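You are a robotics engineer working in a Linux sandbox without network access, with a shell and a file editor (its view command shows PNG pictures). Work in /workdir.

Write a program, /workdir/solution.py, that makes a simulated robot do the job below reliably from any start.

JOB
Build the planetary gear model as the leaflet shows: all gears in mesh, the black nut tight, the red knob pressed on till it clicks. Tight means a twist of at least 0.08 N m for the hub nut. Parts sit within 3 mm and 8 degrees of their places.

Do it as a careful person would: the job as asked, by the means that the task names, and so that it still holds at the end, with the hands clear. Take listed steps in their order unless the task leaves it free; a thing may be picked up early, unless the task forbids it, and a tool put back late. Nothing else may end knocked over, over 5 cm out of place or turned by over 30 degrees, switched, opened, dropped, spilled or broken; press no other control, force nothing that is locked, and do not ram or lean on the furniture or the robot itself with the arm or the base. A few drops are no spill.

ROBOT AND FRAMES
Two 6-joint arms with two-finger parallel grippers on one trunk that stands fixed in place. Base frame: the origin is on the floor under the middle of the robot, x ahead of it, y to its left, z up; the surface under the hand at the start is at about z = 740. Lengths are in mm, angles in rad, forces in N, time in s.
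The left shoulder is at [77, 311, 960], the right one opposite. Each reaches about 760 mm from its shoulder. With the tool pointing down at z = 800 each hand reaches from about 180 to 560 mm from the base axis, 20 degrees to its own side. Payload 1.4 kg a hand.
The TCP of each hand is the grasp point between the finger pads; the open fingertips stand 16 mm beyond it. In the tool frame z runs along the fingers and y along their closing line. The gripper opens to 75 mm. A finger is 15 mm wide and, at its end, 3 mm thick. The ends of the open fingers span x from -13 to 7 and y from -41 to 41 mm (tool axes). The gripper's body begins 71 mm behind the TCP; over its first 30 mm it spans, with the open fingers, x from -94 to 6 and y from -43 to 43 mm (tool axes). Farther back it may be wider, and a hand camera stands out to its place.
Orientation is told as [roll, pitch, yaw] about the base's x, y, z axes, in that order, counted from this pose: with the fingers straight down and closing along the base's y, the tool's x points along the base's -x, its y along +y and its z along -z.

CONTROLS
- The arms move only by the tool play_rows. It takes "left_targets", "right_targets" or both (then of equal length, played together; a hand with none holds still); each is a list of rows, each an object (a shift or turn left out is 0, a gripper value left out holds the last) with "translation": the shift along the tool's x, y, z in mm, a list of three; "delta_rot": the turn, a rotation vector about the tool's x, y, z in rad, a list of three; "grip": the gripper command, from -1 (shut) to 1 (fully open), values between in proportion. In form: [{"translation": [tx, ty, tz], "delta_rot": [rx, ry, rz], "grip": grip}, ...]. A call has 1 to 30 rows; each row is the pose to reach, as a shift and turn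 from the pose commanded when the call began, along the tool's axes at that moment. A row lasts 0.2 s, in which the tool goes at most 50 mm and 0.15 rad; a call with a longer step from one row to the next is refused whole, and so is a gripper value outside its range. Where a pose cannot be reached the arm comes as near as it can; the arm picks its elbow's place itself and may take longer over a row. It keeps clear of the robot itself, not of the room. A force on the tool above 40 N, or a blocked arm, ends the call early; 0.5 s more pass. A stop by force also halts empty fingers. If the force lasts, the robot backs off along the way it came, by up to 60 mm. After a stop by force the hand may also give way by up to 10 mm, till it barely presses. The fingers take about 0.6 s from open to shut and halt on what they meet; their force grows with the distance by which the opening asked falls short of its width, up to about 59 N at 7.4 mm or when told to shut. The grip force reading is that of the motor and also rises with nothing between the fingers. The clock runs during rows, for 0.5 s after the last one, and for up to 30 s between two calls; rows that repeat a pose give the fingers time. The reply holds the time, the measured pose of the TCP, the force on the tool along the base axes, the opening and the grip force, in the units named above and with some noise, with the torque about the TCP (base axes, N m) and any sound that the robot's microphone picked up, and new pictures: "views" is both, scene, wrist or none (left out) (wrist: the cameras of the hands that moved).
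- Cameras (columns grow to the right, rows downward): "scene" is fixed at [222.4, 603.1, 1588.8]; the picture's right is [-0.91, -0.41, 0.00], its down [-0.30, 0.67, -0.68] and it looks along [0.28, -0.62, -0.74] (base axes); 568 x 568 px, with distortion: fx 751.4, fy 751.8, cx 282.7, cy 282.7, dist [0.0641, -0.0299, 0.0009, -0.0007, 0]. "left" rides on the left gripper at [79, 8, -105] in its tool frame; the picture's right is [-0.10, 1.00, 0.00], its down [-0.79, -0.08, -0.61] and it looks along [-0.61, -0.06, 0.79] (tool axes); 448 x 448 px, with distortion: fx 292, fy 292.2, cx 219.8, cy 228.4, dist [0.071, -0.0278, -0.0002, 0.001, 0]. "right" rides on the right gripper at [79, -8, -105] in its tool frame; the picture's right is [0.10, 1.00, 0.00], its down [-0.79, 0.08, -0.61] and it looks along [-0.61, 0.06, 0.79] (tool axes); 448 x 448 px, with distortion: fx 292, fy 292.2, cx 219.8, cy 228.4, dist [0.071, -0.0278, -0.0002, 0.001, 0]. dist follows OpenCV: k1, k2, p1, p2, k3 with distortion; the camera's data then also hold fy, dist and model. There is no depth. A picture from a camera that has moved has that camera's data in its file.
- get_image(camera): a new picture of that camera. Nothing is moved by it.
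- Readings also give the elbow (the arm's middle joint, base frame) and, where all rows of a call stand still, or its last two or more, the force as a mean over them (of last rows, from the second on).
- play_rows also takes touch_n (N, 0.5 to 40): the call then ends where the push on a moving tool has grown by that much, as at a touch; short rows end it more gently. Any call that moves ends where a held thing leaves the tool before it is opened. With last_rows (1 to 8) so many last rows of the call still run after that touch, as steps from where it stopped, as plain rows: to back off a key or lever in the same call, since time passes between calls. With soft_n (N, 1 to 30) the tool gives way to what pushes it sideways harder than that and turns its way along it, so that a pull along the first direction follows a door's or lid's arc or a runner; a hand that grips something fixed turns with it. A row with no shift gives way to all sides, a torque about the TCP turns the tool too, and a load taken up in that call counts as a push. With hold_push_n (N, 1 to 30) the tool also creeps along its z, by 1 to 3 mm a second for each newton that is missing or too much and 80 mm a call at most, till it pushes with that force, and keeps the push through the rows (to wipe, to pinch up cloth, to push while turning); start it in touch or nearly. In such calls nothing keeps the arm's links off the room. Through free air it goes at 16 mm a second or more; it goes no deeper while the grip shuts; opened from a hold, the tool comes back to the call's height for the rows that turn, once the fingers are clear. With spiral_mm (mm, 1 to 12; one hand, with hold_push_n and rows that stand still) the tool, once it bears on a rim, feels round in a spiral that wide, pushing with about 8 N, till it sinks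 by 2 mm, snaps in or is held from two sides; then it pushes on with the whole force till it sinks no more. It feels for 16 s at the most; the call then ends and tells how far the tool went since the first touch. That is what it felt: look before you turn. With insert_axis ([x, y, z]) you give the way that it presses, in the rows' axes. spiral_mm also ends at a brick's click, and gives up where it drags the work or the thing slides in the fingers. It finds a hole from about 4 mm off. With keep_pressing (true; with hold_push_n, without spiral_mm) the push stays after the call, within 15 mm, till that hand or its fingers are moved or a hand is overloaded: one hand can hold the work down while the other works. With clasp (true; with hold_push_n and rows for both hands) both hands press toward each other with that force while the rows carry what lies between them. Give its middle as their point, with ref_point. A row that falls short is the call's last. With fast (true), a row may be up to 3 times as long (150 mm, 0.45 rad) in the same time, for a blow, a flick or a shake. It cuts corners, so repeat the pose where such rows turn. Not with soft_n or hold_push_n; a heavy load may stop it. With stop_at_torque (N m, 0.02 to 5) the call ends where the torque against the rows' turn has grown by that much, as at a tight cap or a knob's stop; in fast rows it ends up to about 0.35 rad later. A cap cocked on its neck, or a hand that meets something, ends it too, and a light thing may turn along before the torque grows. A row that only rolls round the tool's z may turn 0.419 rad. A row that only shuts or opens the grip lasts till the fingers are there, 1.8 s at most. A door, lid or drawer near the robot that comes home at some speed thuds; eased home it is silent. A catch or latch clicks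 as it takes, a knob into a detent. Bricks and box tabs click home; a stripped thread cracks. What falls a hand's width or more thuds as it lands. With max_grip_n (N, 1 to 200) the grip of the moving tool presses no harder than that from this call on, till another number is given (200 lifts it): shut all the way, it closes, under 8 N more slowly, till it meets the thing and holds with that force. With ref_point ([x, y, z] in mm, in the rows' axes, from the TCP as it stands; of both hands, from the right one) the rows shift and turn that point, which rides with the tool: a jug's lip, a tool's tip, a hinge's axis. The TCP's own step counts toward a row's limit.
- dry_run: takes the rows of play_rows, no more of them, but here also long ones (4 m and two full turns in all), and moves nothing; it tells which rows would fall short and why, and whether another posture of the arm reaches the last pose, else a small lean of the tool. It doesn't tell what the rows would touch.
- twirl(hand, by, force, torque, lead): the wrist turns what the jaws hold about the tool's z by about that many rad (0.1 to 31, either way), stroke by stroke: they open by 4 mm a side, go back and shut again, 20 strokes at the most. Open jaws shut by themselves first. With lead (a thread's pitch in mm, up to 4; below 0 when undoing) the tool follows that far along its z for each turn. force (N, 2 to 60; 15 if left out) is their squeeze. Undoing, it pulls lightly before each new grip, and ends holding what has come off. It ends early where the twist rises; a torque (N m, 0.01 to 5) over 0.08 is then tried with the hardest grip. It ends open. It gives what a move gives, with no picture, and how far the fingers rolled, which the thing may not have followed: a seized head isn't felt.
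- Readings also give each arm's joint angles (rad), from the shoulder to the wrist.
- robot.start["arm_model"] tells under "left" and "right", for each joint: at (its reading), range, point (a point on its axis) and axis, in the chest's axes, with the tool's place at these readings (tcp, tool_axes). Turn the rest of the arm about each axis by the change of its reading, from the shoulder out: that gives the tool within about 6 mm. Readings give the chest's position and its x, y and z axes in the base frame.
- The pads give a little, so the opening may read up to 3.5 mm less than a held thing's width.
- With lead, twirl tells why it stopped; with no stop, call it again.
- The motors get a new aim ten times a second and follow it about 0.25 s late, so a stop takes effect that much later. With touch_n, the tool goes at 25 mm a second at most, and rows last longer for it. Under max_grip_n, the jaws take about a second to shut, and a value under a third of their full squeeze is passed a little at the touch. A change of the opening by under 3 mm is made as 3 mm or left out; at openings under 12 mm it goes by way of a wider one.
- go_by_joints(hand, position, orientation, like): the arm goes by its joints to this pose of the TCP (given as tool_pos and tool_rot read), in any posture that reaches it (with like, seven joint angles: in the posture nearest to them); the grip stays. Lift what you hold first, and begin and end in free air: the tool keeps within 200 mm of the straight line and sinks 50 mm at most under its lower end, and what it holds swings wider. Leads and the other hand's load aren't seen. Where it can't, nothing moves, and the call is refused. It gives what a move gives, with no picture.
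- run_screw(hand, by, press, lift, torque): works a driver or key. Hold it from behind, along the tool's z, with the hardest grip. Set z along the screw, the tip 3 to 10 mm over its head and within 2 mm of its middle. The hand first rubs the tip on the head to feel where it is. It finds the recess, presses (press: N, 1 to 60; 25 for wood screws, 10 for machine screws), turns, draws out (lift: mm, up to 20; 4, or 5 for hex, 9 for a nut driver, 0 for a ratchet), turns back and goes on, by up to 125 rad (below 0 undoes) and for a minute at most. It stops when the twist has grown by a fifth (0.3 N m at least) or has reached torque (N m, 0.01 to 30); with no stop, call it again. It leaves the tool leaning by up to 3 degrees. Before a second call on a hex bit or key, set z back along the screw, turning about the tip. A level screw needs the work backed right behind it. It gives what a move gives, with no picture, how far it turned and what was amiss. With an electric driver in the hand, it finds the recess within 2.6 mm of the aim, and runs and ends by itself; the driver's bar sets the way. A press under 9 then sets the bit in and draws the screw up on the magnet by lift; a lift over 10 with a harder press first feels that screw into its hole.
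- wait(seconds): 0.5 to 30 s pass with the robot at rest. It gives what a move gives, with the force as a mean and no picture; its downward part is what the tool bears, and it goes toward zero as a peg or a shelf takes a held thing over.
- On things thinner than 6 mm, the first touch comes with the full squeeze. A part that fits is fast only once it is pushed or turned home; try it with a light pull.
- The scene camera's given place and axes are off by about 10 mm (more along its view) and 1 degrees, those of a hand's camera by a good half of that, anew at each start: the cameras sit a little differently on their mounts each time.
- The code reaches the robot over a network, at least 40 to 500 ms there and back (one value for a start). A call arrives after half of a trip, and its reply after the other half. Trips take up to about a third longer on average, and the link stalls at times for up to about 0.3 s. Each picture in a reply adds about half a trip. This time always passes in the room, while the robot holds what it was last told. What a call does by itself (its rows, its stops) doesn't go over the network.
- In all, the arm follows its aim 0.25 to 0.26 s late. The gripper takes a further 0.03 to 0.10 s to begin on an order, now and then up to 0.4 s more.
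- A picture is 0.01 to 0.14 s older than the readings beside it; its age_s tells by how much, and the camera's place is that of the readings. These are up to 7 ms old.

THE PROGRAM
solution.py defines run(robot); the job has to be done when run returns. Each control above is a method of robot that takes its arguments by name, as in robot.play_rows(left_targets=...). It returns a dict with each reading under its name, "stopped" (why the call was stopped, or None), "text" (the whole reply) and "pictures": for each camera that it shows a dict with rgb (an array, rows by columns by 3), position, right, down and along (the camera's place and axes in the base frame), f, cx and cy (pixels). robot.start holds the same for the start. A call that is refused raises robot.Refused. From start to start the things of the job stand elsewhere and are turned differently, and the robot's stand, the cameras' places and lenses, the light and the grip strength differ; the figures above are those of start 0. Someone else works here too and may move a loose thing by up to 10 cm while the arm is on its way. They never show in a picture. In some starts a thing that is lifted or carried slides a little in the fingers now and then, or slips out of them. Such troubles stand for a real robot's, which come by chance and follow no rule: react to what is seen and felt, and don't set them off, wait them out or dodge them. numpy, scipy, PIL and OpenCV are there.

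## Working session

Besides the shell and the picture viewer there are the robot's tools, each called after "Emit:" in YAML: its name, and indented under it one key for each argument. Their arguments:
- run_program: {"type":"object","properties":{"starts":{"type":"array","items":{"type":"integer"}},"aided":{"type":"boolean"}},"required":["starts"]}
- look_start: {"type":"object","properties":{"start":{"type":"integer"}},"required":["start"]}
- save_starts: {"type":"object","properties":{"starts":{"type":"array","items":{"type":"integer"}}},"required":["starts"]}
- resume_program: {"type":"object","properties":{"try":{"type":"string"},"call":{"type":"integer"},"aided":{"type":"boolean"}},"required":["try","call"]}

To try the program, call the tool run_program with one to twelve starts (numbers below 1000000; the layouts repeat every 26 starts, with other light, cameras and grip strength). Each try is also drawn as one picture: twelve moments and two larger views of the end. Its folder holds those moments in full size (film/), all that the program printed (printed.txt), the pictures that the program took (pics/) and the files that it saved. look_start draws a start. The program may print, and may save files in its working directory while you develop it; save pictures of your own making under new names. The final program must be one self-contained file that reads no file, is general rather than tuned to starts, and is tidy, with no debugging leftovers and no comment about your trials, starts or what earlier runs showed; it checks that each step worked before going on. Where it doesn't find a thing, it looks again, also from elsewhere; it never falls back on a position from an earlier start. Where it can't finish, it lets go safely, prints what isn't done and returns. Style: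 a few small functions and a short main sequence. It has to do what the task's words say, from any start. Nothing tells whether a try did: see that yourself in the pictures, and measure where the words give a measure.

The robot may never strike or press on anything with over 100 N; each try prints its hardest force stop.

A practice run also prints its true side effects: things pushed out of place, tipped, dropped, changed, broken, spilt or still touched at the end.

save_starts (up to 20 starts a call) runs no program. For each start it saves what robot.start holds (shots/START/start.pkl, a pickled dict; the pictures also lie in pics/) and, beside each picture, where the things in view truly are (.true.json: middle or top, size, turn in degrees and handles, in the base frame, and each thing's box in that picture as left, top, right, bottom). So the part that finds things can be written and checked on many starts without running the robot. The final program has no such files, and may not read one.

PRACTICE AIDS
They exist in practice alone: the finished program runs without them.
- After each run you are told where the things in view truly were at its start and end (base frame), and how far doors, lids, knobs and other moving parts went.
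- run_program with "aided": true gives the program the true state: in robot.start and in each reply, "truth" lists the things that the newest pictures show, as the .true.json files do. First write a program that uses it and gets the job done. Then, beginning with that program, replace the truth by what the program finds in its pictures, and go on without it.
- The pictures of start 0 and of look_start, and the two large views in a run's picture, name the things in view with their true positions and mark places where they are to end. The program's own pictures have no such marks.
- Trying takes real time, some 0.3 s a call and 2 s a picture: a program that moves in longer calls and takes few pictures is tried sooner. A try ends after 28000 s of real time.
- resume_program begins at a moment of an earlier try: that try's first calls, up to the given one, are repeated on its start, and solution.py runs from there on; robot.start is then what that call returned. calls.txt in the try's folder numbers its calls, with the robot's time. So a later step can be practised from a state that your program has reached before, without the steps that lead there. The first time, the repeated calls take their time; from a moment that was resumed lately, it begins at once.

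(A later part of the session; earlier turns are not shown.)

Emit:
run_program:
  starts: [2,3]
  aided: true

```text
start 2: the program crashed; ended at 223 s after 120 calls; force stops 0; side effects: none; picture: runs/013_start2/film.png
truly, at the start (base frame, mm): gear base middle [355.0, -198.0, 772.0], turned 115.0 degrees; ball bearing middle [460.0, 162.0, 755.0], turned -90.0 degrees; planet gear middle [382.0, 20.0, 748.0], turned 52.0 degrees; ball bearing middle [460.0, 126.0, 752.0], turned -92.0 degrees; planet gear middle [670.0, -52.0, 748.0], turned -171.0 degrees; ball bearing middle [467.0, 79.0, 748.0], turned -84.0 degrees; planet gear middle [533.0, 59.0, 748.0], turned 7.0 degrees; sun gear middle [455.0, -27.0, 758.0], turned 113.0 degrees; ring gear middle [619.0, -185.0, 747.0], turned -19.0 degrees; three-armed keeper middle [636.0, 127.0, 744.0], turned 83.0 degrees; crank arm middle [488.0, -113.0, 750.0], turned 100.0 degrees; hub nut middle [631.0, -384.0, 747.0], turned 114.0 degrees; crank knob middle [499.0, -275.0, 749.0], turned 172.0 degrees
truly, at the end (base frame, mm): gear base middle [355.0, -198.0, 772.0], turned 115.0 degrees; ball bearing middle [460.0, 162.0, 755.0], turned -90.0 degrees; planet gear middle [382.0, 20.0, 748.0], turned 52.0 degrees; ball bearing middle [460.0, 126.0, 752.0], turned -92.0 degrees; planet gear middle [670.0, -52.0, 748.0], turned -171.0 degrees; ball bearing middle [467.0, 79.0, 748.0], turned -84.0 degrees; planet gear middle [533.0, 59.0, 748.0], turned 7.0 degrees; sun gear middle [455.0, -27.0, 758.0], turned 113.0 degrees; ring gear middle [619.0, -185.0, 747.0], turned -19.0 degrees; three-armed keeper middle [636.0, 127.0, 744.0], turned 83.0 degrees; crank arm middle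 [488.0, -113.0, 750.0], turned 100.0 degrees; crank knob middle [499.0, -275.0, 749.0], turned 172.0 degrees; leaflet middle [820.0, -88.0, 873.0], turned -91.0 degrees
1 -0.   0.1] [ 2.9  0.4 -1.3  1.9 -1.5 -4.1] [ 3.1 -5.4 -0.4  1.3 -2.7  0.5]
 175  155    land [1.1 0.5 1. ] [ 0.2 -0.1 -0.2] [ 1.7  0.5  4.4 -1.2 -2.7  1. ] [ 1.7 -5.7 -3.9  2.2 -0.5 -0.4]
 178  158   real [-1.4 -0.5 -0.5]
 180  159   down [1.5 1.  2.6]
 181  160   up [2.1 2.  1.3]
 185  162 goal 470 -0.6 0 [ 0.5 -1.6 -2.7]
 188  165    land [-0.   1.2  5. ] [ 0.3 -0.3  0. ] [-1.5  8.3  4.6 -6.2 -2.   1.2] [  3.  -12.4  -7.6   7.1   1.1  -1.3]
 191  167    land [-0.2  0.  -3.3] [-0.2  0.5  0.1] [ -0.1 -17.2  18.6 -10.8  -1.1  -2.1] [  3.    1.3 -22.5  15.7   1.9   0.4]
 194  169    land [ 0.5  0.8 -4. ] [-0.2 -0.   0.1] [-2.4 -9.5  2.5  5.5  4.   0.2] [  5.    8.9 -24.5  11.3  -1.3   0.2]
 197  171    land [-0.4 -0.8  2. ] [ 0.  -0.1 -0.3] [  1.2  10.1 -11.6   2.9   0.4   3.5] [  4.    0.8 -15.2   9.   -1.6  -2.6]
 201  173   real [-0.2  0.3  1.4]
 202  175   down [0.4 0.8 2.3]
 204  175   up [-1.9 -0.1 -2. ]
 206  177 goal 620 0 0.7 [ 4.   4.9 12.2]
 209  179    land [-2.8 -1.6 -8.2] [-0.2  0.5  0.3] [  1.2   4.2 -36.5  23.7  -4.9  -4. ] [  3.   -2.6  14.  -10.    2.3   0.6]
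 213  182    land [-0.5 -1.9 -0.6] [-0.1 -0.1  0.1] [  2.2   8.1 -17.8  10.   -0.8  -3.7] [  1.2  -9.1  28.3 -17.9   2.9   3.6]
 216  184    land [2.1 0.2 8.2] [ 0.5 -0.3 -0.6] [  1.7   4.9  19.4 -15.9   1.9  11. ] [ -0.1 -13.   12.8  -5.2   1.4  -5.2]
 219  186    land [2.4 0.2 6.9] [ 0.1 -0.5 -0.1] [  1.    1.7  20.6 -14.2   2.1  -0.8] [ -0.9 -14.3  -3.7   6.2  -0.3  -4.6]
 223  189   real [2.3 0.4 2.5]
Traceback (most recent call last):
  File "solution.py", line 803, in run
    a.glide(raised(g,-26)); log('  down',gap(a.tool,raised(g,-26))[:3]); a.glide(g); log('  up',gap(a.tool,g)[:3])
    ~~~~~~~^^^^^^^^^^^^^^^
  File "solution.py", line 584, in glide
    self.play(rows + rows[-1:])
    ~~~~~~~~~^^^^^^^^^^^^^^^^^^
  File "solution.py", line 564, in play
    self.note(self.robot.play_rows(**{self.side + "_targets": targets}, **options))
              ~~~~~~~~~~~~~~~~~~~~^^^^^^^^^^^^^^^^^^^^^^^^^^^^^^^^^^^^^^^^^^^^^^^^
Refused: row 1 steps farther than a row can; nothing moved

start 3: the program crashed; ended at 235 s after 120 calls; force stops 0; side effects: none; picture: runs/013_start3/film.png
truly, at the start (base frame, mm): gear base middle [327.0, 45.0, 772.0], turned 162.0 degrees; ball bearing middle [466.0, 299.0, 752.0], turned -85.0 degrees; planet gear middle [563.0, 365.0, 748.0], turned -8.0 degrees; ball bearing middle [460.0, 260.0, 755.0], turned -90.0 degrees; planet gear middle [632.0, 412.0, 748.0], turned 4.0 degrees; ball bearing middle [460.0, 208.0, 755.0], turned -90.0 degrees; planet gear middle [621.0, -34.0, 748.0], turned 80.0 degrees; sun gear middle [623.0, 125.0, 758.0], turned -141.0 degrees; ring gear middle [613.0, -176.0, 747.0], turned 17.0 degrees; three-armed keeper middle [551.0, 241.0, 744.0], turned 87.0 degrees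; crank arm middle [534.0, 27.0, 750.0], turned 146.0 degrees; hub nut middle [400.0, -107.0, 747.0], turned 124.0 degrees; crank knob middle [370.0, -220.0, 749.0], turned -80.0 degrees
truly, at the end (base frame, mm): gear base middle [400.0, 47.0, 772.0], turned 164.0 degrees; ball bearing middle [466.0, 299.0, 752.0], turned -85.0 degrees; planet gear middle [563.0, 365.0, 748.0], turned -8.0 degrees; ball bearing middle [460.0, 260.0, 755.0], turned -90.0 degrees; ball bearing middle [460.0, 208.0, 755.0], turned -90.0 degrees; planet gear middle [621.0, -34.0, 748.0], turned 80.0 degrees; sun gear middle [623.0, 125.0, 758.0], turned -141.0 degrees; ring gear middle [613.0, -176.0, 747.0], turned 17.0 degrees; three-armed keeper middle [551.0, 241.0, 744.0], turned 87.0 degrees; crank arm middle [534.0, 27.0, 750.0], turned 146.0 degrees; hub nut middle [400.0, -107.0, 747.0], turned 124.0 degrees; crank knob middle [370.0, -220.0, 749.0], turned -80.0 degrees; leaflet middle [818.0, 55.0, 873.0], turned -89.0 degrees
 [ 0.7 -1.  -0.1] [  1.4  14.8  18.6 -12.5  -4.   -0.1] [  3.9 -13.  -21.2  11.6  -0.    2.1]
 196  169    land [-1.4 -0.8 -6.3] [-0.3  0.6 -0. ] [ 0.4 -9.2 -9.   6.  -0.5 -0. ] [  3.6  -5.6 -14.    6.8   0.3   2.1]
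 199  172    land [2.2 1.8 1. ] [ 0.4 -0.3 -0. ] [-0.1 -7.2 18.8 -3.5 -3.5  0.4] [  3.7   0.1 -29.    9.6   3.1   1.8]
 202  174    land [0.4 0.1 0.7] [ 0.  -0.2 -0. ] [-0.1  1.9 -0.4  1.   1.   0.4] [  3.8  -1.4 -28.7   8.8   2.3   1.5]
 205  176   real [-2.4 -1.6 -3.3]
 207  177   down [ 7.3  3.4 12.2]
 209  178   up [-1.1 -0.9 -5. ]
 212  181 goal 620 0 0.7 [ 2.7  6.3 13.5]
 215  183    land [-2.5 -1.5 -3.9] [-0.2  0.3 -0.1] [  0.    8.7 -29.5  15.    1.    1.5] [ 3.7 -8.4 -5.1 -3.2  1.5  0.3]
 218  185    land [-0.4 -0.3  3.3] [-0.2 -0.   0. ] [ -0.6   3.7   6.6 -11.9   2.4  -2.1] [  4.2 -11.3 -10.4   6.3  -0.5   2. ]
 221  187    land [0.5 1.2 1.6] [ 0.4 -0.3  0.3] [ 0.4  5.1 -7.1 10.2 -6.4 -1.2] [  3.9 -15.4  -4.8  -1.8   4.7   3. ]
 224  189    land [ 0.3 -0.2  2.5] [ 0.1 -0.2  0.1] [ 0.7  5.5 -2.2  0.4 -1.3 -1.2] [  3.3 -19.8  -3.   -2.1   5.7   3.9]
 228  191   real [0.7 0.9 1.7]
 229  192   down [ 2.2 -0.2 -7.7]
 231  193   up [ 0.8  3.  29.7]
 235  196    robot: ["right hand out of reach, approached as far as the arm can: row 14 (row 14: the arm can't take that pose from this posture; short by 4.0 mm and 0.035 rad)"]
Traceback (most recent call last):
  File "solution.py", line 802, in run
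    b.go(a,raised(g,20)); log('goal',r,y,p,gap(a.tool,raised(g,20))[:3]); a.land(g,0.01,tries=4); a.stroke(raised(g,-6),20); log('  real',gap(a.tool,raised(g,-6))[:3])
    ~~~~^^^^^^^^^^^^^^^^
  File "solution.py", line 695, in go
    self.park(other)
    ~~~~~~~~~^^^^^^^
  File "solution.py", line 700, in park
    arm.travel(flat(*arm.foot[:2], 0, arm.sign * 0.6) @ flat(270, 0, 940) @ DOWN, self.parts)
    ~~~~~~~~~~^^^^^^^^^^^^^^^^^^^^^^^^^^^^^^^^^^^^^^^^^^^^^^^^^^^^^^^^^^^^^^^^^^^^^^^^^^^^^^^
  File "solution.py", line 623, in travel
    self.play([row + FRICTION * np.sign(end - start) for row in rows[1:]] + rows[-1:])
    ~~~~~~~~~^^^^^^^^^^^^^^^^^^^^^^^^^^^^^^^^^^^^^^^^^^^^^^^^^^^^^^^^^^^^^^^^^^^^^^^^^
  File "solution.py", line 569, in play
    raise Mishap(self.reply["stopped"] or "out of reach")
<run_path>.Mishap: out of reach
```

```bash
cd /workdir; ls; ls src dev runs; wc -l src/*; cat dev/build.sh
```

```text
__pycache__
dev
pics
runs
shots
solution.py
src
start0
view
dev:
ba_011_start0.pkl
ba_011_start1.pkl
ba_011_start12.pkl
ba_011_start22.pkl
ba_012_start0.pkl
ba_012_start12.pkl
ba_012_start22.pkl
base.py
build.sh
exp1.py
exp2.py
exp3.py
exp4.py
exp5.py
exp6.py
fit_base.pkl
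fit_bearing.pkl
fit_crank.pkl
fit_keeper.pkl
fit_knob.pkl
fit_nut.pkl
fit_planet.pkl
fit_ring.pkl
fit_sun.pkl
geo.py
handeye.pkl
kin.py
lib.py
m1.py
m2.py
m3.py
ma.py
mb.py
mb2.py
mc.py
meas.py
mf.py
mf2.py
mf3.py
mg.py
mh.py
models.py
mounts.pkl
see.py
show.py
t1.py
t2.py

runs:
002_start1
004_start0
005_start0
006_start0
007_start0
007_start1
008_start0
010_start12
010_start22
010_start24
011_start0
011_start1
011_start12
011_start22
012_start0
012_start12
012_start22
013_start2
013_start3

src:
a_geo.py
b_shape.py
c_parts.py
d_see.py
e_kin.py
f_arm.py
g_bench.py
x_dev.py
z_probe.py
   81 src/a_geo.py
   71 src/b_shape.py
  102 src/c_parts.py
  191 src/d_see.py
   44 src/e_kin.py
  138 src/f_arm.py
  128 src/g_bench.py
   27 src/x_dev.py
   21 src/z_probe.py
  803 total
#!/bin/bash
# usage: build.sh [last file]  (dev build keeps '# dev' lines)
cd /workdir/src; cat [a-x]_*.py $1 > ../solution.py; python -m py_compile ../solution.py && wc -l ../solution.py
```

```bash
cd /workdir; cat src/a_geo.py src/b_shape.py src/c_parts.py
```

```text
"""Builds the planetary gear model: every part is found, gripped, lined up and checked by the hand cameras."""
from copy import copy
from functools import cached_property

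import cv2
import numpy as np
from scipy import ndimage
from scipy.optimize import least_squares
from scipy.spatial.transform import Rotation


# ---------------------------------------------------------------- frames (4 x 4 matrices; mm and rad)

def turn(vector):
    return cv2.Rodrigues(np.array(vector, float))[0]


def turn_of(frame):
    return Rotation.from_matrix(frame[:3, :3]).as_rotvec()


def pose(position=(0, 0, 0), rotation=np.eye(3)):
    frame = np.eye(4)
    frame[:3, :3], frame[:3, 3] = rotation, position
    return frame


def flat(x=0.0, y=0.0, z=0.0, yaw=0.0):
    return pose([x, y, z], turn([0, 0, yaw]))


def tipped(pitch):
    return pose(rotation=turn([0, pitch, 0]))


def inv(frame):
    return pose(-frame[:3, :3].T @ frame[:3, 3], frame[:3, :3].T)


def carry(frame, points):
    return np.asarray(points, float) @ frame[:3, :3].T + frame[:3, 3]


def nudged(frame, step):
    """The frame shifted by step[:3] and turned about its own origin by step[3:], both in outer axes."""
    return pose(frame[:3, 3] + step[:3], turn(step[3:]) @ frame[:3, :3])


def gap(start, end):
    """The step that nudges start onto end."""
    return np.r_[end[:3, 3] - start[:3, 3], turn_of(end[:3, :3] @ start[:3, :3].T)]


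def raised(frame, height):
    return flat(z=height) @ frame


def yaw_of(frame):
    return np.arctan2(frame[1, 0], frame[0, 0])


def tilt_of(frame):
    return np.arccos(np.clip(frame[2, 2], -1, 1))


def wrap(angle, period=2 * np.pi):
    return (angle + period / 2) % period - period / 2


def length(vector):
    return np.linalg.norm(vector, axis=-1)


def unit(vector):
    return vector / np.maximum(length(vector), 1e-9)[..., None]


def circle(count, period=2 * np.pi):
    return np.arange(count) * period / count


# ---------------------------------------------------------------- shapes

WOOD, GREY, WHITE, BLACK, ORANGE, YELLOW, BLUE, GREEN, RED, STEEL = range(10)


class Mesh:
    """Quads and their edges, from stacks of closed loops. A solid is (loops, paint of each band)."""

    def __init__(self, *solids):
        quads, paints, ends, sides, count = [], [], [], [], 0
        for loops, paint in solids:
            bands, size = len(loops) - 1, loops.shape[1]
            ahead = np.roll(loops, -1, 1)
            index = count + np.arange(bands * size).reshape(bands, size)
            quads.append(np.stack([loops[:-1], ahead[:-1], ahead[1:], loops[1:]], 2).reshape(-1, 4, 3))
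            paints.append(np.repeat(np.broadcast_to(paint, bands), size))
            for far, beside in (ahead[:-1], np.roll(index, 1, 0)), (loops[1:], np.roll(index, 1, 1)):
                ends.append(np.stack([loops[:-1], far], 2).reshape(-1, 2, 3))
                sides.append(np.stack([index, beside], 2).reshape(-1, 2))
            count += bands * size
        self.solids = solids
        self.quads, self.paints = np.concatenate(quads), np.concatenate(paints)
        self.ends, self.sides = np.concatenate(ends), np.concatenate(sides)
        self.normals = unit(np.cross(self.quads[:, 2] - self.quads[:, 0], self.quads[:, 3] - self.quads[:, 1]))
        one, other = self.sides.T
        self.sharp = ((self.normals[one] * self.normals[other]).sum(1) < 0.8) | (self.paints[one] != self.paints[other])


def joined(placed):
    return Mesh(*[(carry(frame, loops), paint) for mesh, frame in placed for loops, paint in mesh.solids])


def lathe(profile, paint, at=(0, 0), count=36):
    """A turned solid from (radius, z) pairs: out along the bottom, up, and in along the top.
    A negative radius stands for a hexagon of that half width."""
    angles = circle(count)
    loops = []
    for radius, z in profile:
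        radii = radius if radius >= 0 else -radius / np.cos(wrap(angles - np.pi / 6, np.pi / 3))
        loops.append(np.c_[at[0] + radii * np.cos(angles), at[1] + radii * np.sin(angles), np.full(count, z)])
    return np.array(loops), paint


def stack(sections, paint, yaw=0.0):
    """A solid from (convex outline, z) sections, bottom first."""
    loops = [np.c_[outline, np.full(len(outline), z)] for outline, z in sections]
    lids = [np.tile(loop.mean(0), (len(loop), 1)) for loop in (loops[0], loops[-1])]
    return carry(flat(yaw=yaw), [lids[0], *loops, lids[1]]), paint


def slab(outline, bottom, top, paint, yaw=0.0):
    return stack([(outline, bottom), (outline, top)], paint, yaw)


def mirrored(*half):
    """A whole outline from its half at y > 0, given in order of rising x."""
    return np.r_[np.array(half) * [1, -1], np.array(half)[::-1]]


def rounded(half_x, half_y, radius):
    angles = np.linspace(0, np.pi / 2, 6)
    corner = np.c_[half_x - radius + radius * np.cos(angles), half_y - radius + radius * np.sin(angles)]
    return np.r_[corner, corner[::-1] * [-1, 1], -corner, corner[::-1] * [1, -1]]


def teeth(count, outline, height, taper, paint):
    thin = outline * [1, 0.2]
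    sections = [(thin, 0), (outline, taper), (outline, height - taper), (thin, height)]
    return [stack(sections, paint, yaw) for yaw in circle(count)]


# ---------------------------------------------------------------- the hand and the parts

TABLE, PLATE = 740.0, 15.0
PINS = [36 * np.array([np.cos(angle), np.sin(angle)]) for angle in circle(3) + np.pi / 2]
TOOTH = mirrored((14.1, 2.5), (17.5, 2.2), (20.4, 0.6))
# A finger's sections in the tool's frame: z, back, front, and its inner and outer face beyond half the opening.
FINGER = [(-71, -80, 7, 2.6, 30), (-46, -55, 7, 1.8, 21.5), (-28.8, -37.6, 7, 1.25, 13.8), (-12.8, -26.6, 7, 0.75, 7.45),
          (-0.8, -19.5, 6.9, 0.4, 5.4), (7.2, -11.5, 6.9, 0.15, 4), (13.2, -4.9, 6.9, 0, 2.9), (15.7, -2, 3.5, 0, 2.4)]
PAD = np.array([-1.0, 0, 9.5])  # the middle of the round fingertip
BODY = Mesh(slab(mirrored((-94, 80), (9, 80)), -100, -46, BLACK))


def fingers(opening):
    return Mesh(*[stack([(mirrored((back, (outer - inner) / 2), (front, (outer - inner) / 2))
                          + [0, side * (opening + inner + outer) / 2], z) for z, back, front, inner, outer in FINGER], BLACK)
                  for side in (-1, 1)])


def hand_points(opening):
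    """Points on the fingers, the gripper's body and the camera, in the tool's frame."""
    points = [(x, y, -71) for x in np.linspace(-94, 6, 11) for y in np.linspace(-45, 45, 10)]
    points += [(x, y, z) for x, z in ((65, -92), (80, -96), (96, -108)) for y in (-22, 0, 22)]
    for z in *range(-68, 0, 6), *range(0, 17, 2):
        back, front, inner, outer = [np.interp(z, *np.array(FINGER).T[[0, column]]) for column in range(1, 5)]
        points += [(x, side * (opening / 2 + y), z) for x in np.linspace(back, front, 7)
                   for y in (inner, (inner + outer) / 2, outer) for side in (-1, 1)]
    return np.array(points)


class Kind:
    """A sort of part: its mesh and colours, the turn after which its outline repeats (0 if round), the turns
    that only its edges tell apart, and how it lies at the start."""

    def __init__(self, name, solids, colours, period, twins=(0,), rest=np.eye(4)):
        self.name, self.mesh, self.colours = name, Mesh(*solids), colours
        self.period, self.twins, self.rest = np.radians(period), np.radians(twins), rest
        self.points = np.unique(self.mesh.quads.reshape(-1, 3).round(), axis=0)
        self.middle = (self.points.min(0) + self.points.max(0)) / 2 * [period == 360, 0, 1]


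BASE = Kind("base", [slab(rounded(74.2, 74.2, 7.5), 1.5, PLATE, GREY),
                     lathe([(0, PLATE), (3.8, PLATE), (3.8, 62.8), (2.9, 64), (0, 64)], STEEL, count=18),
                     *[lathe([(0, PLATE), (6, PLATE), (6, 15.4), (3.8, 15.4), (3.8, 39.8), (2.2, 41.5), (0, 41.5)], STEEL, at, 18)
                       for at in PINS]], [GREY, WHITE, BLACK], 90, (0, 90, 180, 270))
RACK = Kind("rack", [slab(rounded(75, 18, 4), 0, 4, GREY)], [GREY, WHITE, BLACK], 180)
BEARING = Kind("bearing", [lathe([(4.15, 0), (10.5, 0), (10.5, 7), (8.8, 7), (6, 7), (4.15, 7), (4.15, 0)],
                                 [STEEL, STEEL, STEEL, BLACK, STEEL, STEEL])], [GREY, BLACK], 0)
PLANET = Kind("planet", [lathe([(10.8, 0), (14.6, 0), (14.6, 14), (8, 14), (8, 15.5), (4.4, 15.5), (4.4, 8), (10.8, 8), (10.8, 0)], ORANGE),
                         *teeth(12, TOOTH, 14, 2.6, ORANGE)], [ORANGE], 0, (0, 10, 20))
SUN = Kind("sun", [lathe([(4.2, 0), (14.6, 0), (14.6, 15), (10, 15), (10, 27), (-7, 27), (-7, 35), (-6.1, 37), (-4.2, 37), (4.2, 0)], YELLOW),
                   *teeth(12, TOOTH, 15.2, 2.9, YELLOW)], [YELLOW], 0, (0, 10, 20, 30, 40, 50))
RING = Kind("ring", [lathe([(56.9, 0), (64.5, 0), (64.5, 15), (56.9, 15), (56.9, 0)], BLUE, count=72),
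                     *teeth(36, mirrored((51.3, 1), (57.2, 3.7)), 15, 2, BLUE)], [BLUE], 0, (0, 3.3, 6.7))
KEEPER = Kind("keeper", [lathe([(10.55, 0), (17, 0), (17, 9), (10.55, 9), (10.55, 0)], WHITE),
                         *[lathe([(4.15, 0), (9.5, 0), (9.5, 9), (4.15, 9), (4.15, 0)], WHITE, at, 24) for at in PINS],
                         *[slab(mirrored((near, 6.5), (far, 6.5)), 0, 9, WHITE, yaw)
                           for yaw in circle(3) + np.pi / 2 for near, far in ((12, 31), (41, 63))]], [WHITE], 120)
CRANK = Kind("crank", [lathe([(-7.3, 0), (13, 0), (13, 10), (-7.3, 10), (-7.3, 0)], GREEN),
                       slab(mirrored((9, 6.8), (57.2, 6.8), (60, 3.9)), 0, 10, GREEN),
                       lathe([(0, 10), (3, 10), (3, 19), (2, 20), (0, 20)], GREEN, (52, 0), 18)], [GREEN], 360)
NUT = Kind("nut", [lathe([(4.25, 0), (8, 0), (8, 3.6), (13.7, 3.6), (13.7, 14.6), (4.25, 14.6), (4.25, 0)], BLACK)], [BLACK], 0)
KNOB = Kind("knob", [lathe([(0, 11), (3.8, 11), (3.8, 0), (7.9, 0), (8, 12), (9.4, 15.5), (9.4, 22.5), (7.5, 26), (0, 26)], RED)],
            [RED], 180, (0, 180), flat(-13, 0, 9) @ tipped(np.pi / 2))


class Part:
    def __init__(self, kind, frame):
        self.kind, self.frame = kind, frame

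    @property
    def centre(self):
        return carry(self.frame, self.kind.middle)

    @property
    def placed(self):
        return self.kind.mesh, self.frame


def spun(kind, frame, yaw):
    """The frame of a part turned about the vertical through its middle."""
    middle = pose(carry(frame, kind.middle))
    return middle @ flat(yaw=yaw) @ inv(middle) @ frame


class Relief:
    """The height of the parts over the table on a grid of 1 mm, widened by a margin."""

    CORNER, SHAPE = np.array([50, -700]), (900, 1400)

    def __init__(self, parts, margin):
        quads = np.concatenate([np.zeros((0, 4, 3))] + [carry(part.frame, part.kind.mesh.quads[part.kind.mesh.normals @ part.frame[2, :3] > 0.05])
                                                        for part in parts])
        heights = np.full(self.SHAPE, TABLE, np.float32)
        for quad in quads[quads[:, :, 2].max(1).argsort()]:
            cv2.fillConvexPoly(heights, (quad[:, :2] - self.CORNER)[:, ::-1].round().astype(np.int32), quad[:, 2].max())
        self.heights = cv2.dilate(heights, cv2.getStructuringElement(cv2.MORPH_ELLIPSE, (2 * margin + 1,) * 2))

    def headroom(self, points):
        cells = np.clip((points[:, :2] - self.CORNER).round().astype(int), 0, np.subtract(self.SHAPE, 1))
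        return (points[:, 2] - self.heights[tuple(cells.T)]).min()
```

```bash
cd /workdir; cat src/d_see.py src/e_kin.py
```

```text
# ---------------------------------------------------------------- pictures

# Colours as log(red / green), log(blue / green) and log brightness, each less that of the table's wood.
SAMPLES = [(WOOD, 0, 0, 0), (WOOD, 0.01, 0, -0.55), (GREY, -0.22, 0.39, -0.3), (WHITE, -0.2, 0.34, 0.4),
           (BLACK, -0.2, 0.37, -1.3), (BLACK, 0, 0.05, -1.45), (ORANGE, 0.5, -0.33, -0.5), (ORANGE, 0.55, -0.33, -1.2),
           (YELLOW, 0, -0.75, -0.4), (YELLOW, 0, -0.75, -1.1), (BLUE, -0.72, 0.98, -0.5), (BLUE, -0.45, 0.85, -1.2),
           (GREEN, -0.95, -0.22, -0.7), (GREEN, -0.6, -0.25, -1.3), (RED, 0.8, 0.28, -0.6), (RED, 0.68, 0.1, -1.2)]
# MAY_LOOK[paint, colour]: how well a colour seen in a picture suits a paint in light, shade or mirror.
MAY_LOOK = np.eye(10, 9)
MAY_LOOK[[GREY, GREY, WHITE, BLACK, STEEL, STEEL, STEEL], [WHITE, BLACK, GREY, GREY, GREY, WHITE, BLACK]] = 0.8
MAY_LOOK[[ORANGE, YELLOW, BLUE, GREEN, RED, STEEL], [BLACK, BLACK, BLACK, BLACK, BLACK, WOOD]] = 0.4


def colours_of(rgb):
    logs = np.log(cv2.GaussianBlur(rgb.astype(np.float32), (0, 0), 0.7) + 8)
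    tone = np.stack([logs[..., 0] - logs[..., 1], logs[..., 2] - logs[..., 1], logs.mean(2)], 2)
    some, wood = tone[::3, ::3].reshape(-1, 3), np.array([0.23, -0.4, 4.8])
    for spread in 0.2, 0.12, 0.08:
        alike = (length(some[:, :2] - wood[:2]) < spread) & (some[:, 2] > 4.2)
        if alike.sum() > 200:
            wood = np.median(some[alike], 0)
    samples, weight = np.array(SAMPLES), np.float32([1, 1, 0.45])
    points = (samples[:, 1:] + wood).astype(np.float32) * weight
    return samples[:, 0].astype(np.uint8)[((tone * weight) @ points.T - (points ** 2).sum(1) / 2).argmax(2)]


class View:
    """A picture, its lens, where the camera stood, and the known things that hide parts of it."""

    def __init__(self, picture):
        self.rgb = picture["rgb"]
        self.light = (self.rgb.astype(np.float32) / 255) ** 2.2
        self.colours = colours_of(self.rgb)
        self.focal = np.array([picture["f"], picture["fy"]])
        self.centre = np.array([picture["cx"], picture["cy"]])
        self.dist = picture["dist"]
        axes = Rotation.from_matrix(np.c_[picture["right"], picture["down"], picture["along"]])
        self.pose = pose(picture["position"], axes.as_matrix())
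        self.blockers = []

    def pixels(self, local):
        x, y = np.moveaxis(local[..., :2] / np.maximum(local[..., 2:], 1.0), -1, 0)
        k1, k2, p1, p2, _ = self.dist
        r2 = np.minimum(x * x + y * y, 1.5)
        gain = 1 + k1 * r2 + k2 * r2 * r2 + np.clip(2 * p1 * y + 2 * p2 * x, -0.01, 0.01)
        return np.stack([x * gain + p2 * r2, y * gain + p1 * r2], -1) * self.focal + self.centre

    def project(self, points):
        return self.pixels(carry(inv(self.pose), points))

    @cached_property
    def open_colours(self):
        return np.where(self.shadow(self.blockers), 9, self.colours).astype(np.uint8)

    def shadow(self, placed):
        """The pixels that these meshes cover."""
        mask = np.zeros(self.colours.shape, np.uint8)
        for mesh, frame in placed:
            for quad in np.clip(self.project(carry(frame, mesh.quads)) * 4, -9000, 9000).round().astype(np.int32):
                cv2.fillConvexPoly(mask, quad, 1, shift=2)
        return mask


def first_hits(rays, placed):
    """Depth, normal and paint of the nearest face on each ray, all in the camera's frame."""
    depth, normal, paint = np.full(len(rays), 1e5), np.zeros((len(rays), 3)), np.full(len(rays), -1)
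    for mesh, frame in placed:
        quads, normals = carry(frame, mesh.quads), mesh.normals @ frame[:3, :3].T
        level = (normals * quads[:, 0]).sum(1)
        front = np.flatnonzero(level < -1e-6)
        spots = quads[front, :, :2] / np.maximum(quads[front, :, 2:], 1.0)
        (left, top), (right, bottom) = spots.min(1).T, spots.max(1).T
        ray, face = np.nonzero((rays[:, :1] > left) & (rays[:, :1] < right) & (rays[:, 1:2] > top) & (rays[:, 1:2] < bottom))
        walls = np.cross(quads[front], np.roll(quads[front], -1, 1))
        inside = (np.einsum("nkj,nj->nk", walls[face], rays[ray]) <= 1e-9).all(1)
        ray, face = ray[inside], front[face[inside]]
        reach = level[face] / (rays[ray] * normals[face]).sum(1)
        np.minimum.at(depth, ray, reach)
        first = reach <= depth[ray]
        normal[ray[first]], paint[ray[first]] = normals[face[first]], mesh.paints[face[first]]
    return depth, normal, paint


class Edges:
    """Points on those edges of a mesh that a view should show, and the edges that it does show beside them."""

    def __init__(self, view, mesh, frame, others=(), spacing=2.0):
        self.view, local = view, inv(view.pose) @ frame
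        facing = ((mesh.quads[:, 0] - inv(local)[:3, 3]) * mesh.normals).sum(1) < 0
        one, other = facing[mesh.sides.T]
        ends = carry(local, mesh.ends)
        index = np.flatnonzero(((one != other) | (mesh.sharp & one)) & (ends[:, :, 2] > 30).all(1))
        marks = np.r_[0, np.cumsum(length(np.diff(view.pixels(ends[index]), axis=1)[:, 0]))]
        steps = np.arange(0.5, marks[-1], max(spacing, marks[-1] / 2500))
        which = np.searchsorted(marks, steps) - 1
        share, index = ((steps - marks[which]) / np.diff(marks)[which])[:, None], index[which]
        points = ends[index, 0] * (1 - share) + ends[index, 1] * share
        at, across = view.pixels(points), unit(np.cross(ends[index, 0], ends[index, 1]) * [1, 1, 0])
        placed = [(m, inv(view.pose) @ f) for m, f in [(mesh, frame), *others, *view.blockers]]
        rays = np.concatenate([points / points[:, 2:] + side * across * 0.1 / view.focal[0] for side in (-1, 1)])
        depth, normal, paint = [np.array(np.split(found, 2)) for found in first_hits(rays, placed)]
        differ = (np.abs(depth[0] - depth[1]) > 1.5) | (paint[0] != paint[1]) | ((normal[0] * normal[1]).sum(1) < 0.8)
        keep = differ & (depth.min(0) > points[:, 2] - 4) & ((at > 3) & (at < len(view.rgb) - 4)).all(1)
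        self.at, self.across, self.paints = at[keep], across[keep, :2], paint[:, keep]
        self.points = carry(view.pose, points[keep])
        self.index, self.share = index[keep], share[keep]  # dev

    def slopes(self, frame):
        """Pixels across each edge for each component of a nudge of the frame."""
        here = self.view.project(self.points)
        gain = np.stack([((self.view.project(self.points + 0.01 * axis) - here) * self.across).sum(1) * 100 for axis in np.eye(3)], 1)
        return np.c_[gain, np.cross(self.points - frame[:3, 3], gain)]

    def seen(self, reach):
        """Offsets of the picture's edges across each point, and how well each suits in contrast and colours."""
        steps = np.arange(-reach - 2, reach + 2.1, 0.5)
        lines = (self.at[:, None] + steps[:, None] * self.across[:, None]).astype(np.float32)
        along = (self.across[:, None, ::-1] * [0.8, -0.8]).astype(np.float32)
        light = sum(cv2.remap(self.view.light, lines + side * along, None, cv2.INTER_CUBIC, borderMode=cv2.BORDER_REPLICATE)
                    for side in (-1, 0, 1)) / 3
        slope = length(ndimage.gaussian_filter1d(light, 1.3, axis=1, order=1))
        before, here, after = slope[:, 3:-5], slope[:, 4:-4], slope[:, 5:-3]
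        peak = (here > before) & (here >= after)
        contrast = here / (np.abs(light[:, 4:-4]).mean(2) + 0.01) ** 0.55
        colours = cv2.remap(self.view.colours, lines, None, cv2.INTER_NEAREST, borderMode=cv2.BORDER_REPLICATE)
        strength = peak * contrast ** 2 / (contrast ** 2 + 0.035 ** 2)
        for (paint, opposite), side in zip((self.paints, self.paints[::-1]), (colours[:, :-8], colours[:, 8:])):
            suits = np.where(paint[:, None] < 0, 1 - (side == opposite[:, None]), MAY_LOOK[paint[:, None], side])
            strength = strength * (0.25 + 0.75 * suits)
        return steps[4:-4] + peak * 0.25 * (before - after) / np.minimum(before - 2 * here + after, -1e-9), strength


def fit(views, mesh, frame, doubt, others=(), widths=(4, 2, 1, 0.7)):
    """The frame in which the mesh's edges best lie on those of the views, and how much of them was found.
    The doubt is that of the first guess, as a nudge."""
    guess, prior = frame, np.diag(1 / np.array(doubt, float) ** 2)
    for width in widths:
        edges = [found for found in (Edges(view, mesh, frame, others) for view in views) if len(found.at)]
        if not edges:
            return frame, 0.0
        slopes = np.concatenate([found.slopes(frame) for found in edges])
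        offsets, strength = map(np.concatenate, zip(*(found.seen(np.ceil(3 * width)) for found in edges)))
        step, back = np.zeros(6), prior @ gap(frame, guess)
        for _ in range(8):
            pull = strength * np.exp(-0.5 * ((offsets - (slopes @ step)[:, None]) / width) ** 2)
            support = pull.sum(1) / (pull.sum(1) + 0.3)
            weighted = slopes.T * support / (2 * width) ** 2
            step = np.linalg.solve(weighted @ slopes + prior, weighted @ ((pull * offsets).sum(1) / (pull.sum(1) + 1e-9)) + back)
        frame = nudged(frame, step)
    return frame, support.mean()


def top_view(view, corner, shape, height, step):
    """The colours that the view shows in a level plane, on a grid; 9 where it shows none."""
    spots = np.stack([*(np.indices(shape) * step + np.reshape(corner, (2, 1, 1))), np.full(shape, height)], 2)
    return cv2.remap(view.open_colours, view.project(spots).astype(np.float32), None, cv2.INTER_NEAREST, borderValue=9)


def stencil(quads, step):
    """Weights that add up to 1 over a flat shape, and to -1 over a band round it."""
    half, band = int((np.abs(quads).max() + 9) / step), np.ones((int(12 / step) | 1,) * 2)
    inside = np.zeros((2 * half + 1,) * 2, np.float32)
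    for quad in ((quads[..., ::-1] / step + half) * 4).round().astype(np.int32):
        cv2.fillConvexPoly(inside, quad, 1, shift=2)
    around = cv2.dilate(inside, band) - inside
    return inside / inside.sum() - around / around.sum()


def search(view, kind, rest, centre, half, step, colours=None, count=1):
    """The best places for a part that lies like rest, within half of the centre, as (score up to 1, frame)."""
    corner, shape = np.subtract(centre[:2], half), tuple(int(2 * size / step) + 1 for size in np.broadcast_to(half, 2))
    worth = np.float32([-1] + [-0.3] * 8 + [0])
    worth[colours or kind.colours] = 1
    middle = carry(rest, kind.middle)
    level = np.median(carry(rest, kind.points)[:, 2]) if kind is not BASE else PLATE + TABLE
    plane = worth[top_view(view, corner, shape, level, step)]
    slant = np.clip((centre[:2] - view.pose[:2, 3]) / (view.pose[2, 3] - level), -2, 2)
    period = kind.period if kind is KNOB or tilt_of(rest) < 0.3 else 2 * np.pi
    best, turns = np.zeros(shape, np.float32), np.zeros(shape)
    for yaw in circle(max(1, round(period / 0.13)), period) if (plane > 0).any() else []:
        quads = carry(spun(kind, rest, yaw), kind.mesh.quads) - [*middle[:2], level]
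        scores = cv2.filter2D(plane, -1, stencil(quads[..., :2] + quads[..., 2:] * slant, step), borderType=cv2.BORDER_CONSTANT) / 2
        turns[scores > best], best = yaw, np.maximum(scores, best)
    found = []
    for _ in range(count):
        cell = np.unravel_index(best.argmax(), shape)
        found.append((best[cell], flat(*(corner + step * np.array(cell) - middle[:2])) @ spun(kind, rest, turns[cell])))
        cv2.circle(best, (int(cell[1]), int(cell[0])), int(18 / step), 0, -1)
    return found


# ---------------------------------------------------------------- the arms' geometry

DOWN = np.diag([-1.0, 1, -1, 1])
UPPER_ARM, FOREARM, WRIST, HAND = 264.0, np.array([245.0, 60.0]), 74.0, np.array([44.0, 0, 166.3])
# Joints are counted so that both arms share them: swing, shoulder, elbow, pitch, lean, roll.
LOW_LIMITS, HIGH_LIMITS = np.array([-2.5, -1.45, -1.05, -3.0, -1.45, -2.0]), np.array([2.5, 2.0, 1.4, -0.1, 1.45, 2.0])


def tool_of(foot, joints):
    """The tool's frame, for an arm whose swing axis passes through foot at the shoulder's height."""
    swing, shoulder, elbow, pitch, lean, roll = joints
    return (flat(*foot, swing) @ flat(20) @ tipped(shoulder) @ flat(z=UPPER_ARM) @ tipped(elbow) @ flat(FOREARM[0], 0, FOREARM[1])
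            @ tipped(pitch) @ flat(z=-WRIST) @ pose(rotation=turn([lean, 0, 0])) @ flat(yaw=roll) @ DOWN @ flat(*HAND))


def joints_of(foot, tools):
    """The joints for one or many tool frames, and how far (rad) they are inside their limits."""
    x, y, z = np.moveaxis(tools[..., :3, 3] - tools[..., :3, :3] @ HAND - foot, -1, 0)
    swing, axes = np.arctan2(y, x), (tools @ DOWN)[..., :3, :3]
    cos, sin = np.cos(swing)[..., None], np.sin(swing)[..., None]
    out, side = cos * axes[..., 0, :] + sin * axes[..., 1, :], cos * axes[..., 1, :] - sin * axes[..., 0, :]
    slope = np.arctan2(out[..., 2], axes[..., 2, 2])
    ahead, up = np.hypot(x, y) - 20 + WRIST * np.sin(slope), z + WRIST * np.cos(slope)
    fore = length(FOREARM)
    bend = np.arccos(np.clip((ahead ** 2 + up ** 2 - UPPER_ARM ** 2 - fore ** 2) / (2 * UPPER_ARM * fore), -1, 1))
    shoulder = np.arctan2(ahead, up) - np.arctan2(fore * np.sin(bend), UPPER_ARM + fore * np.cos(bend))
    elbow = bend - np.arctan2(*FOREARM)
    lean, roll = -np.arcsin(np.clip(side[..., 2], -1, 1)), np.arctan2(side[..., 0], side[..., 1])
    joints = np.stack([swing, shoulder, elbow, slope - shoulder - elbow, lean, roll], -1)
    return joints, np.minimum(joints - LOW_LIMITS, HIGH_LIMITS - joints).min(-1)


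def sag(joints):
    """What the links' own weight adds to the joints' readings."""
    upper, fore, hand = np.cumsum(joints[1:4])
    return np.array([0, 10 * np.sin(upper) - 7 * np.cos(fore), 7 * np.cos(fore), -7 * np.sin(hand), 0, 0]) / 1000


def levers(joints, point=(0, 0, 0)):
    """How fast a point of the tool rises with each joint."""
    heights = [carry(tool_of(np.zeros(3), joints + step), point)[2] for step in np.r_[np.zeros((1, 6)), np.eye(6) / 1000]]
    return (np.array(heights[1:]) - heights[0]) * 1000
```

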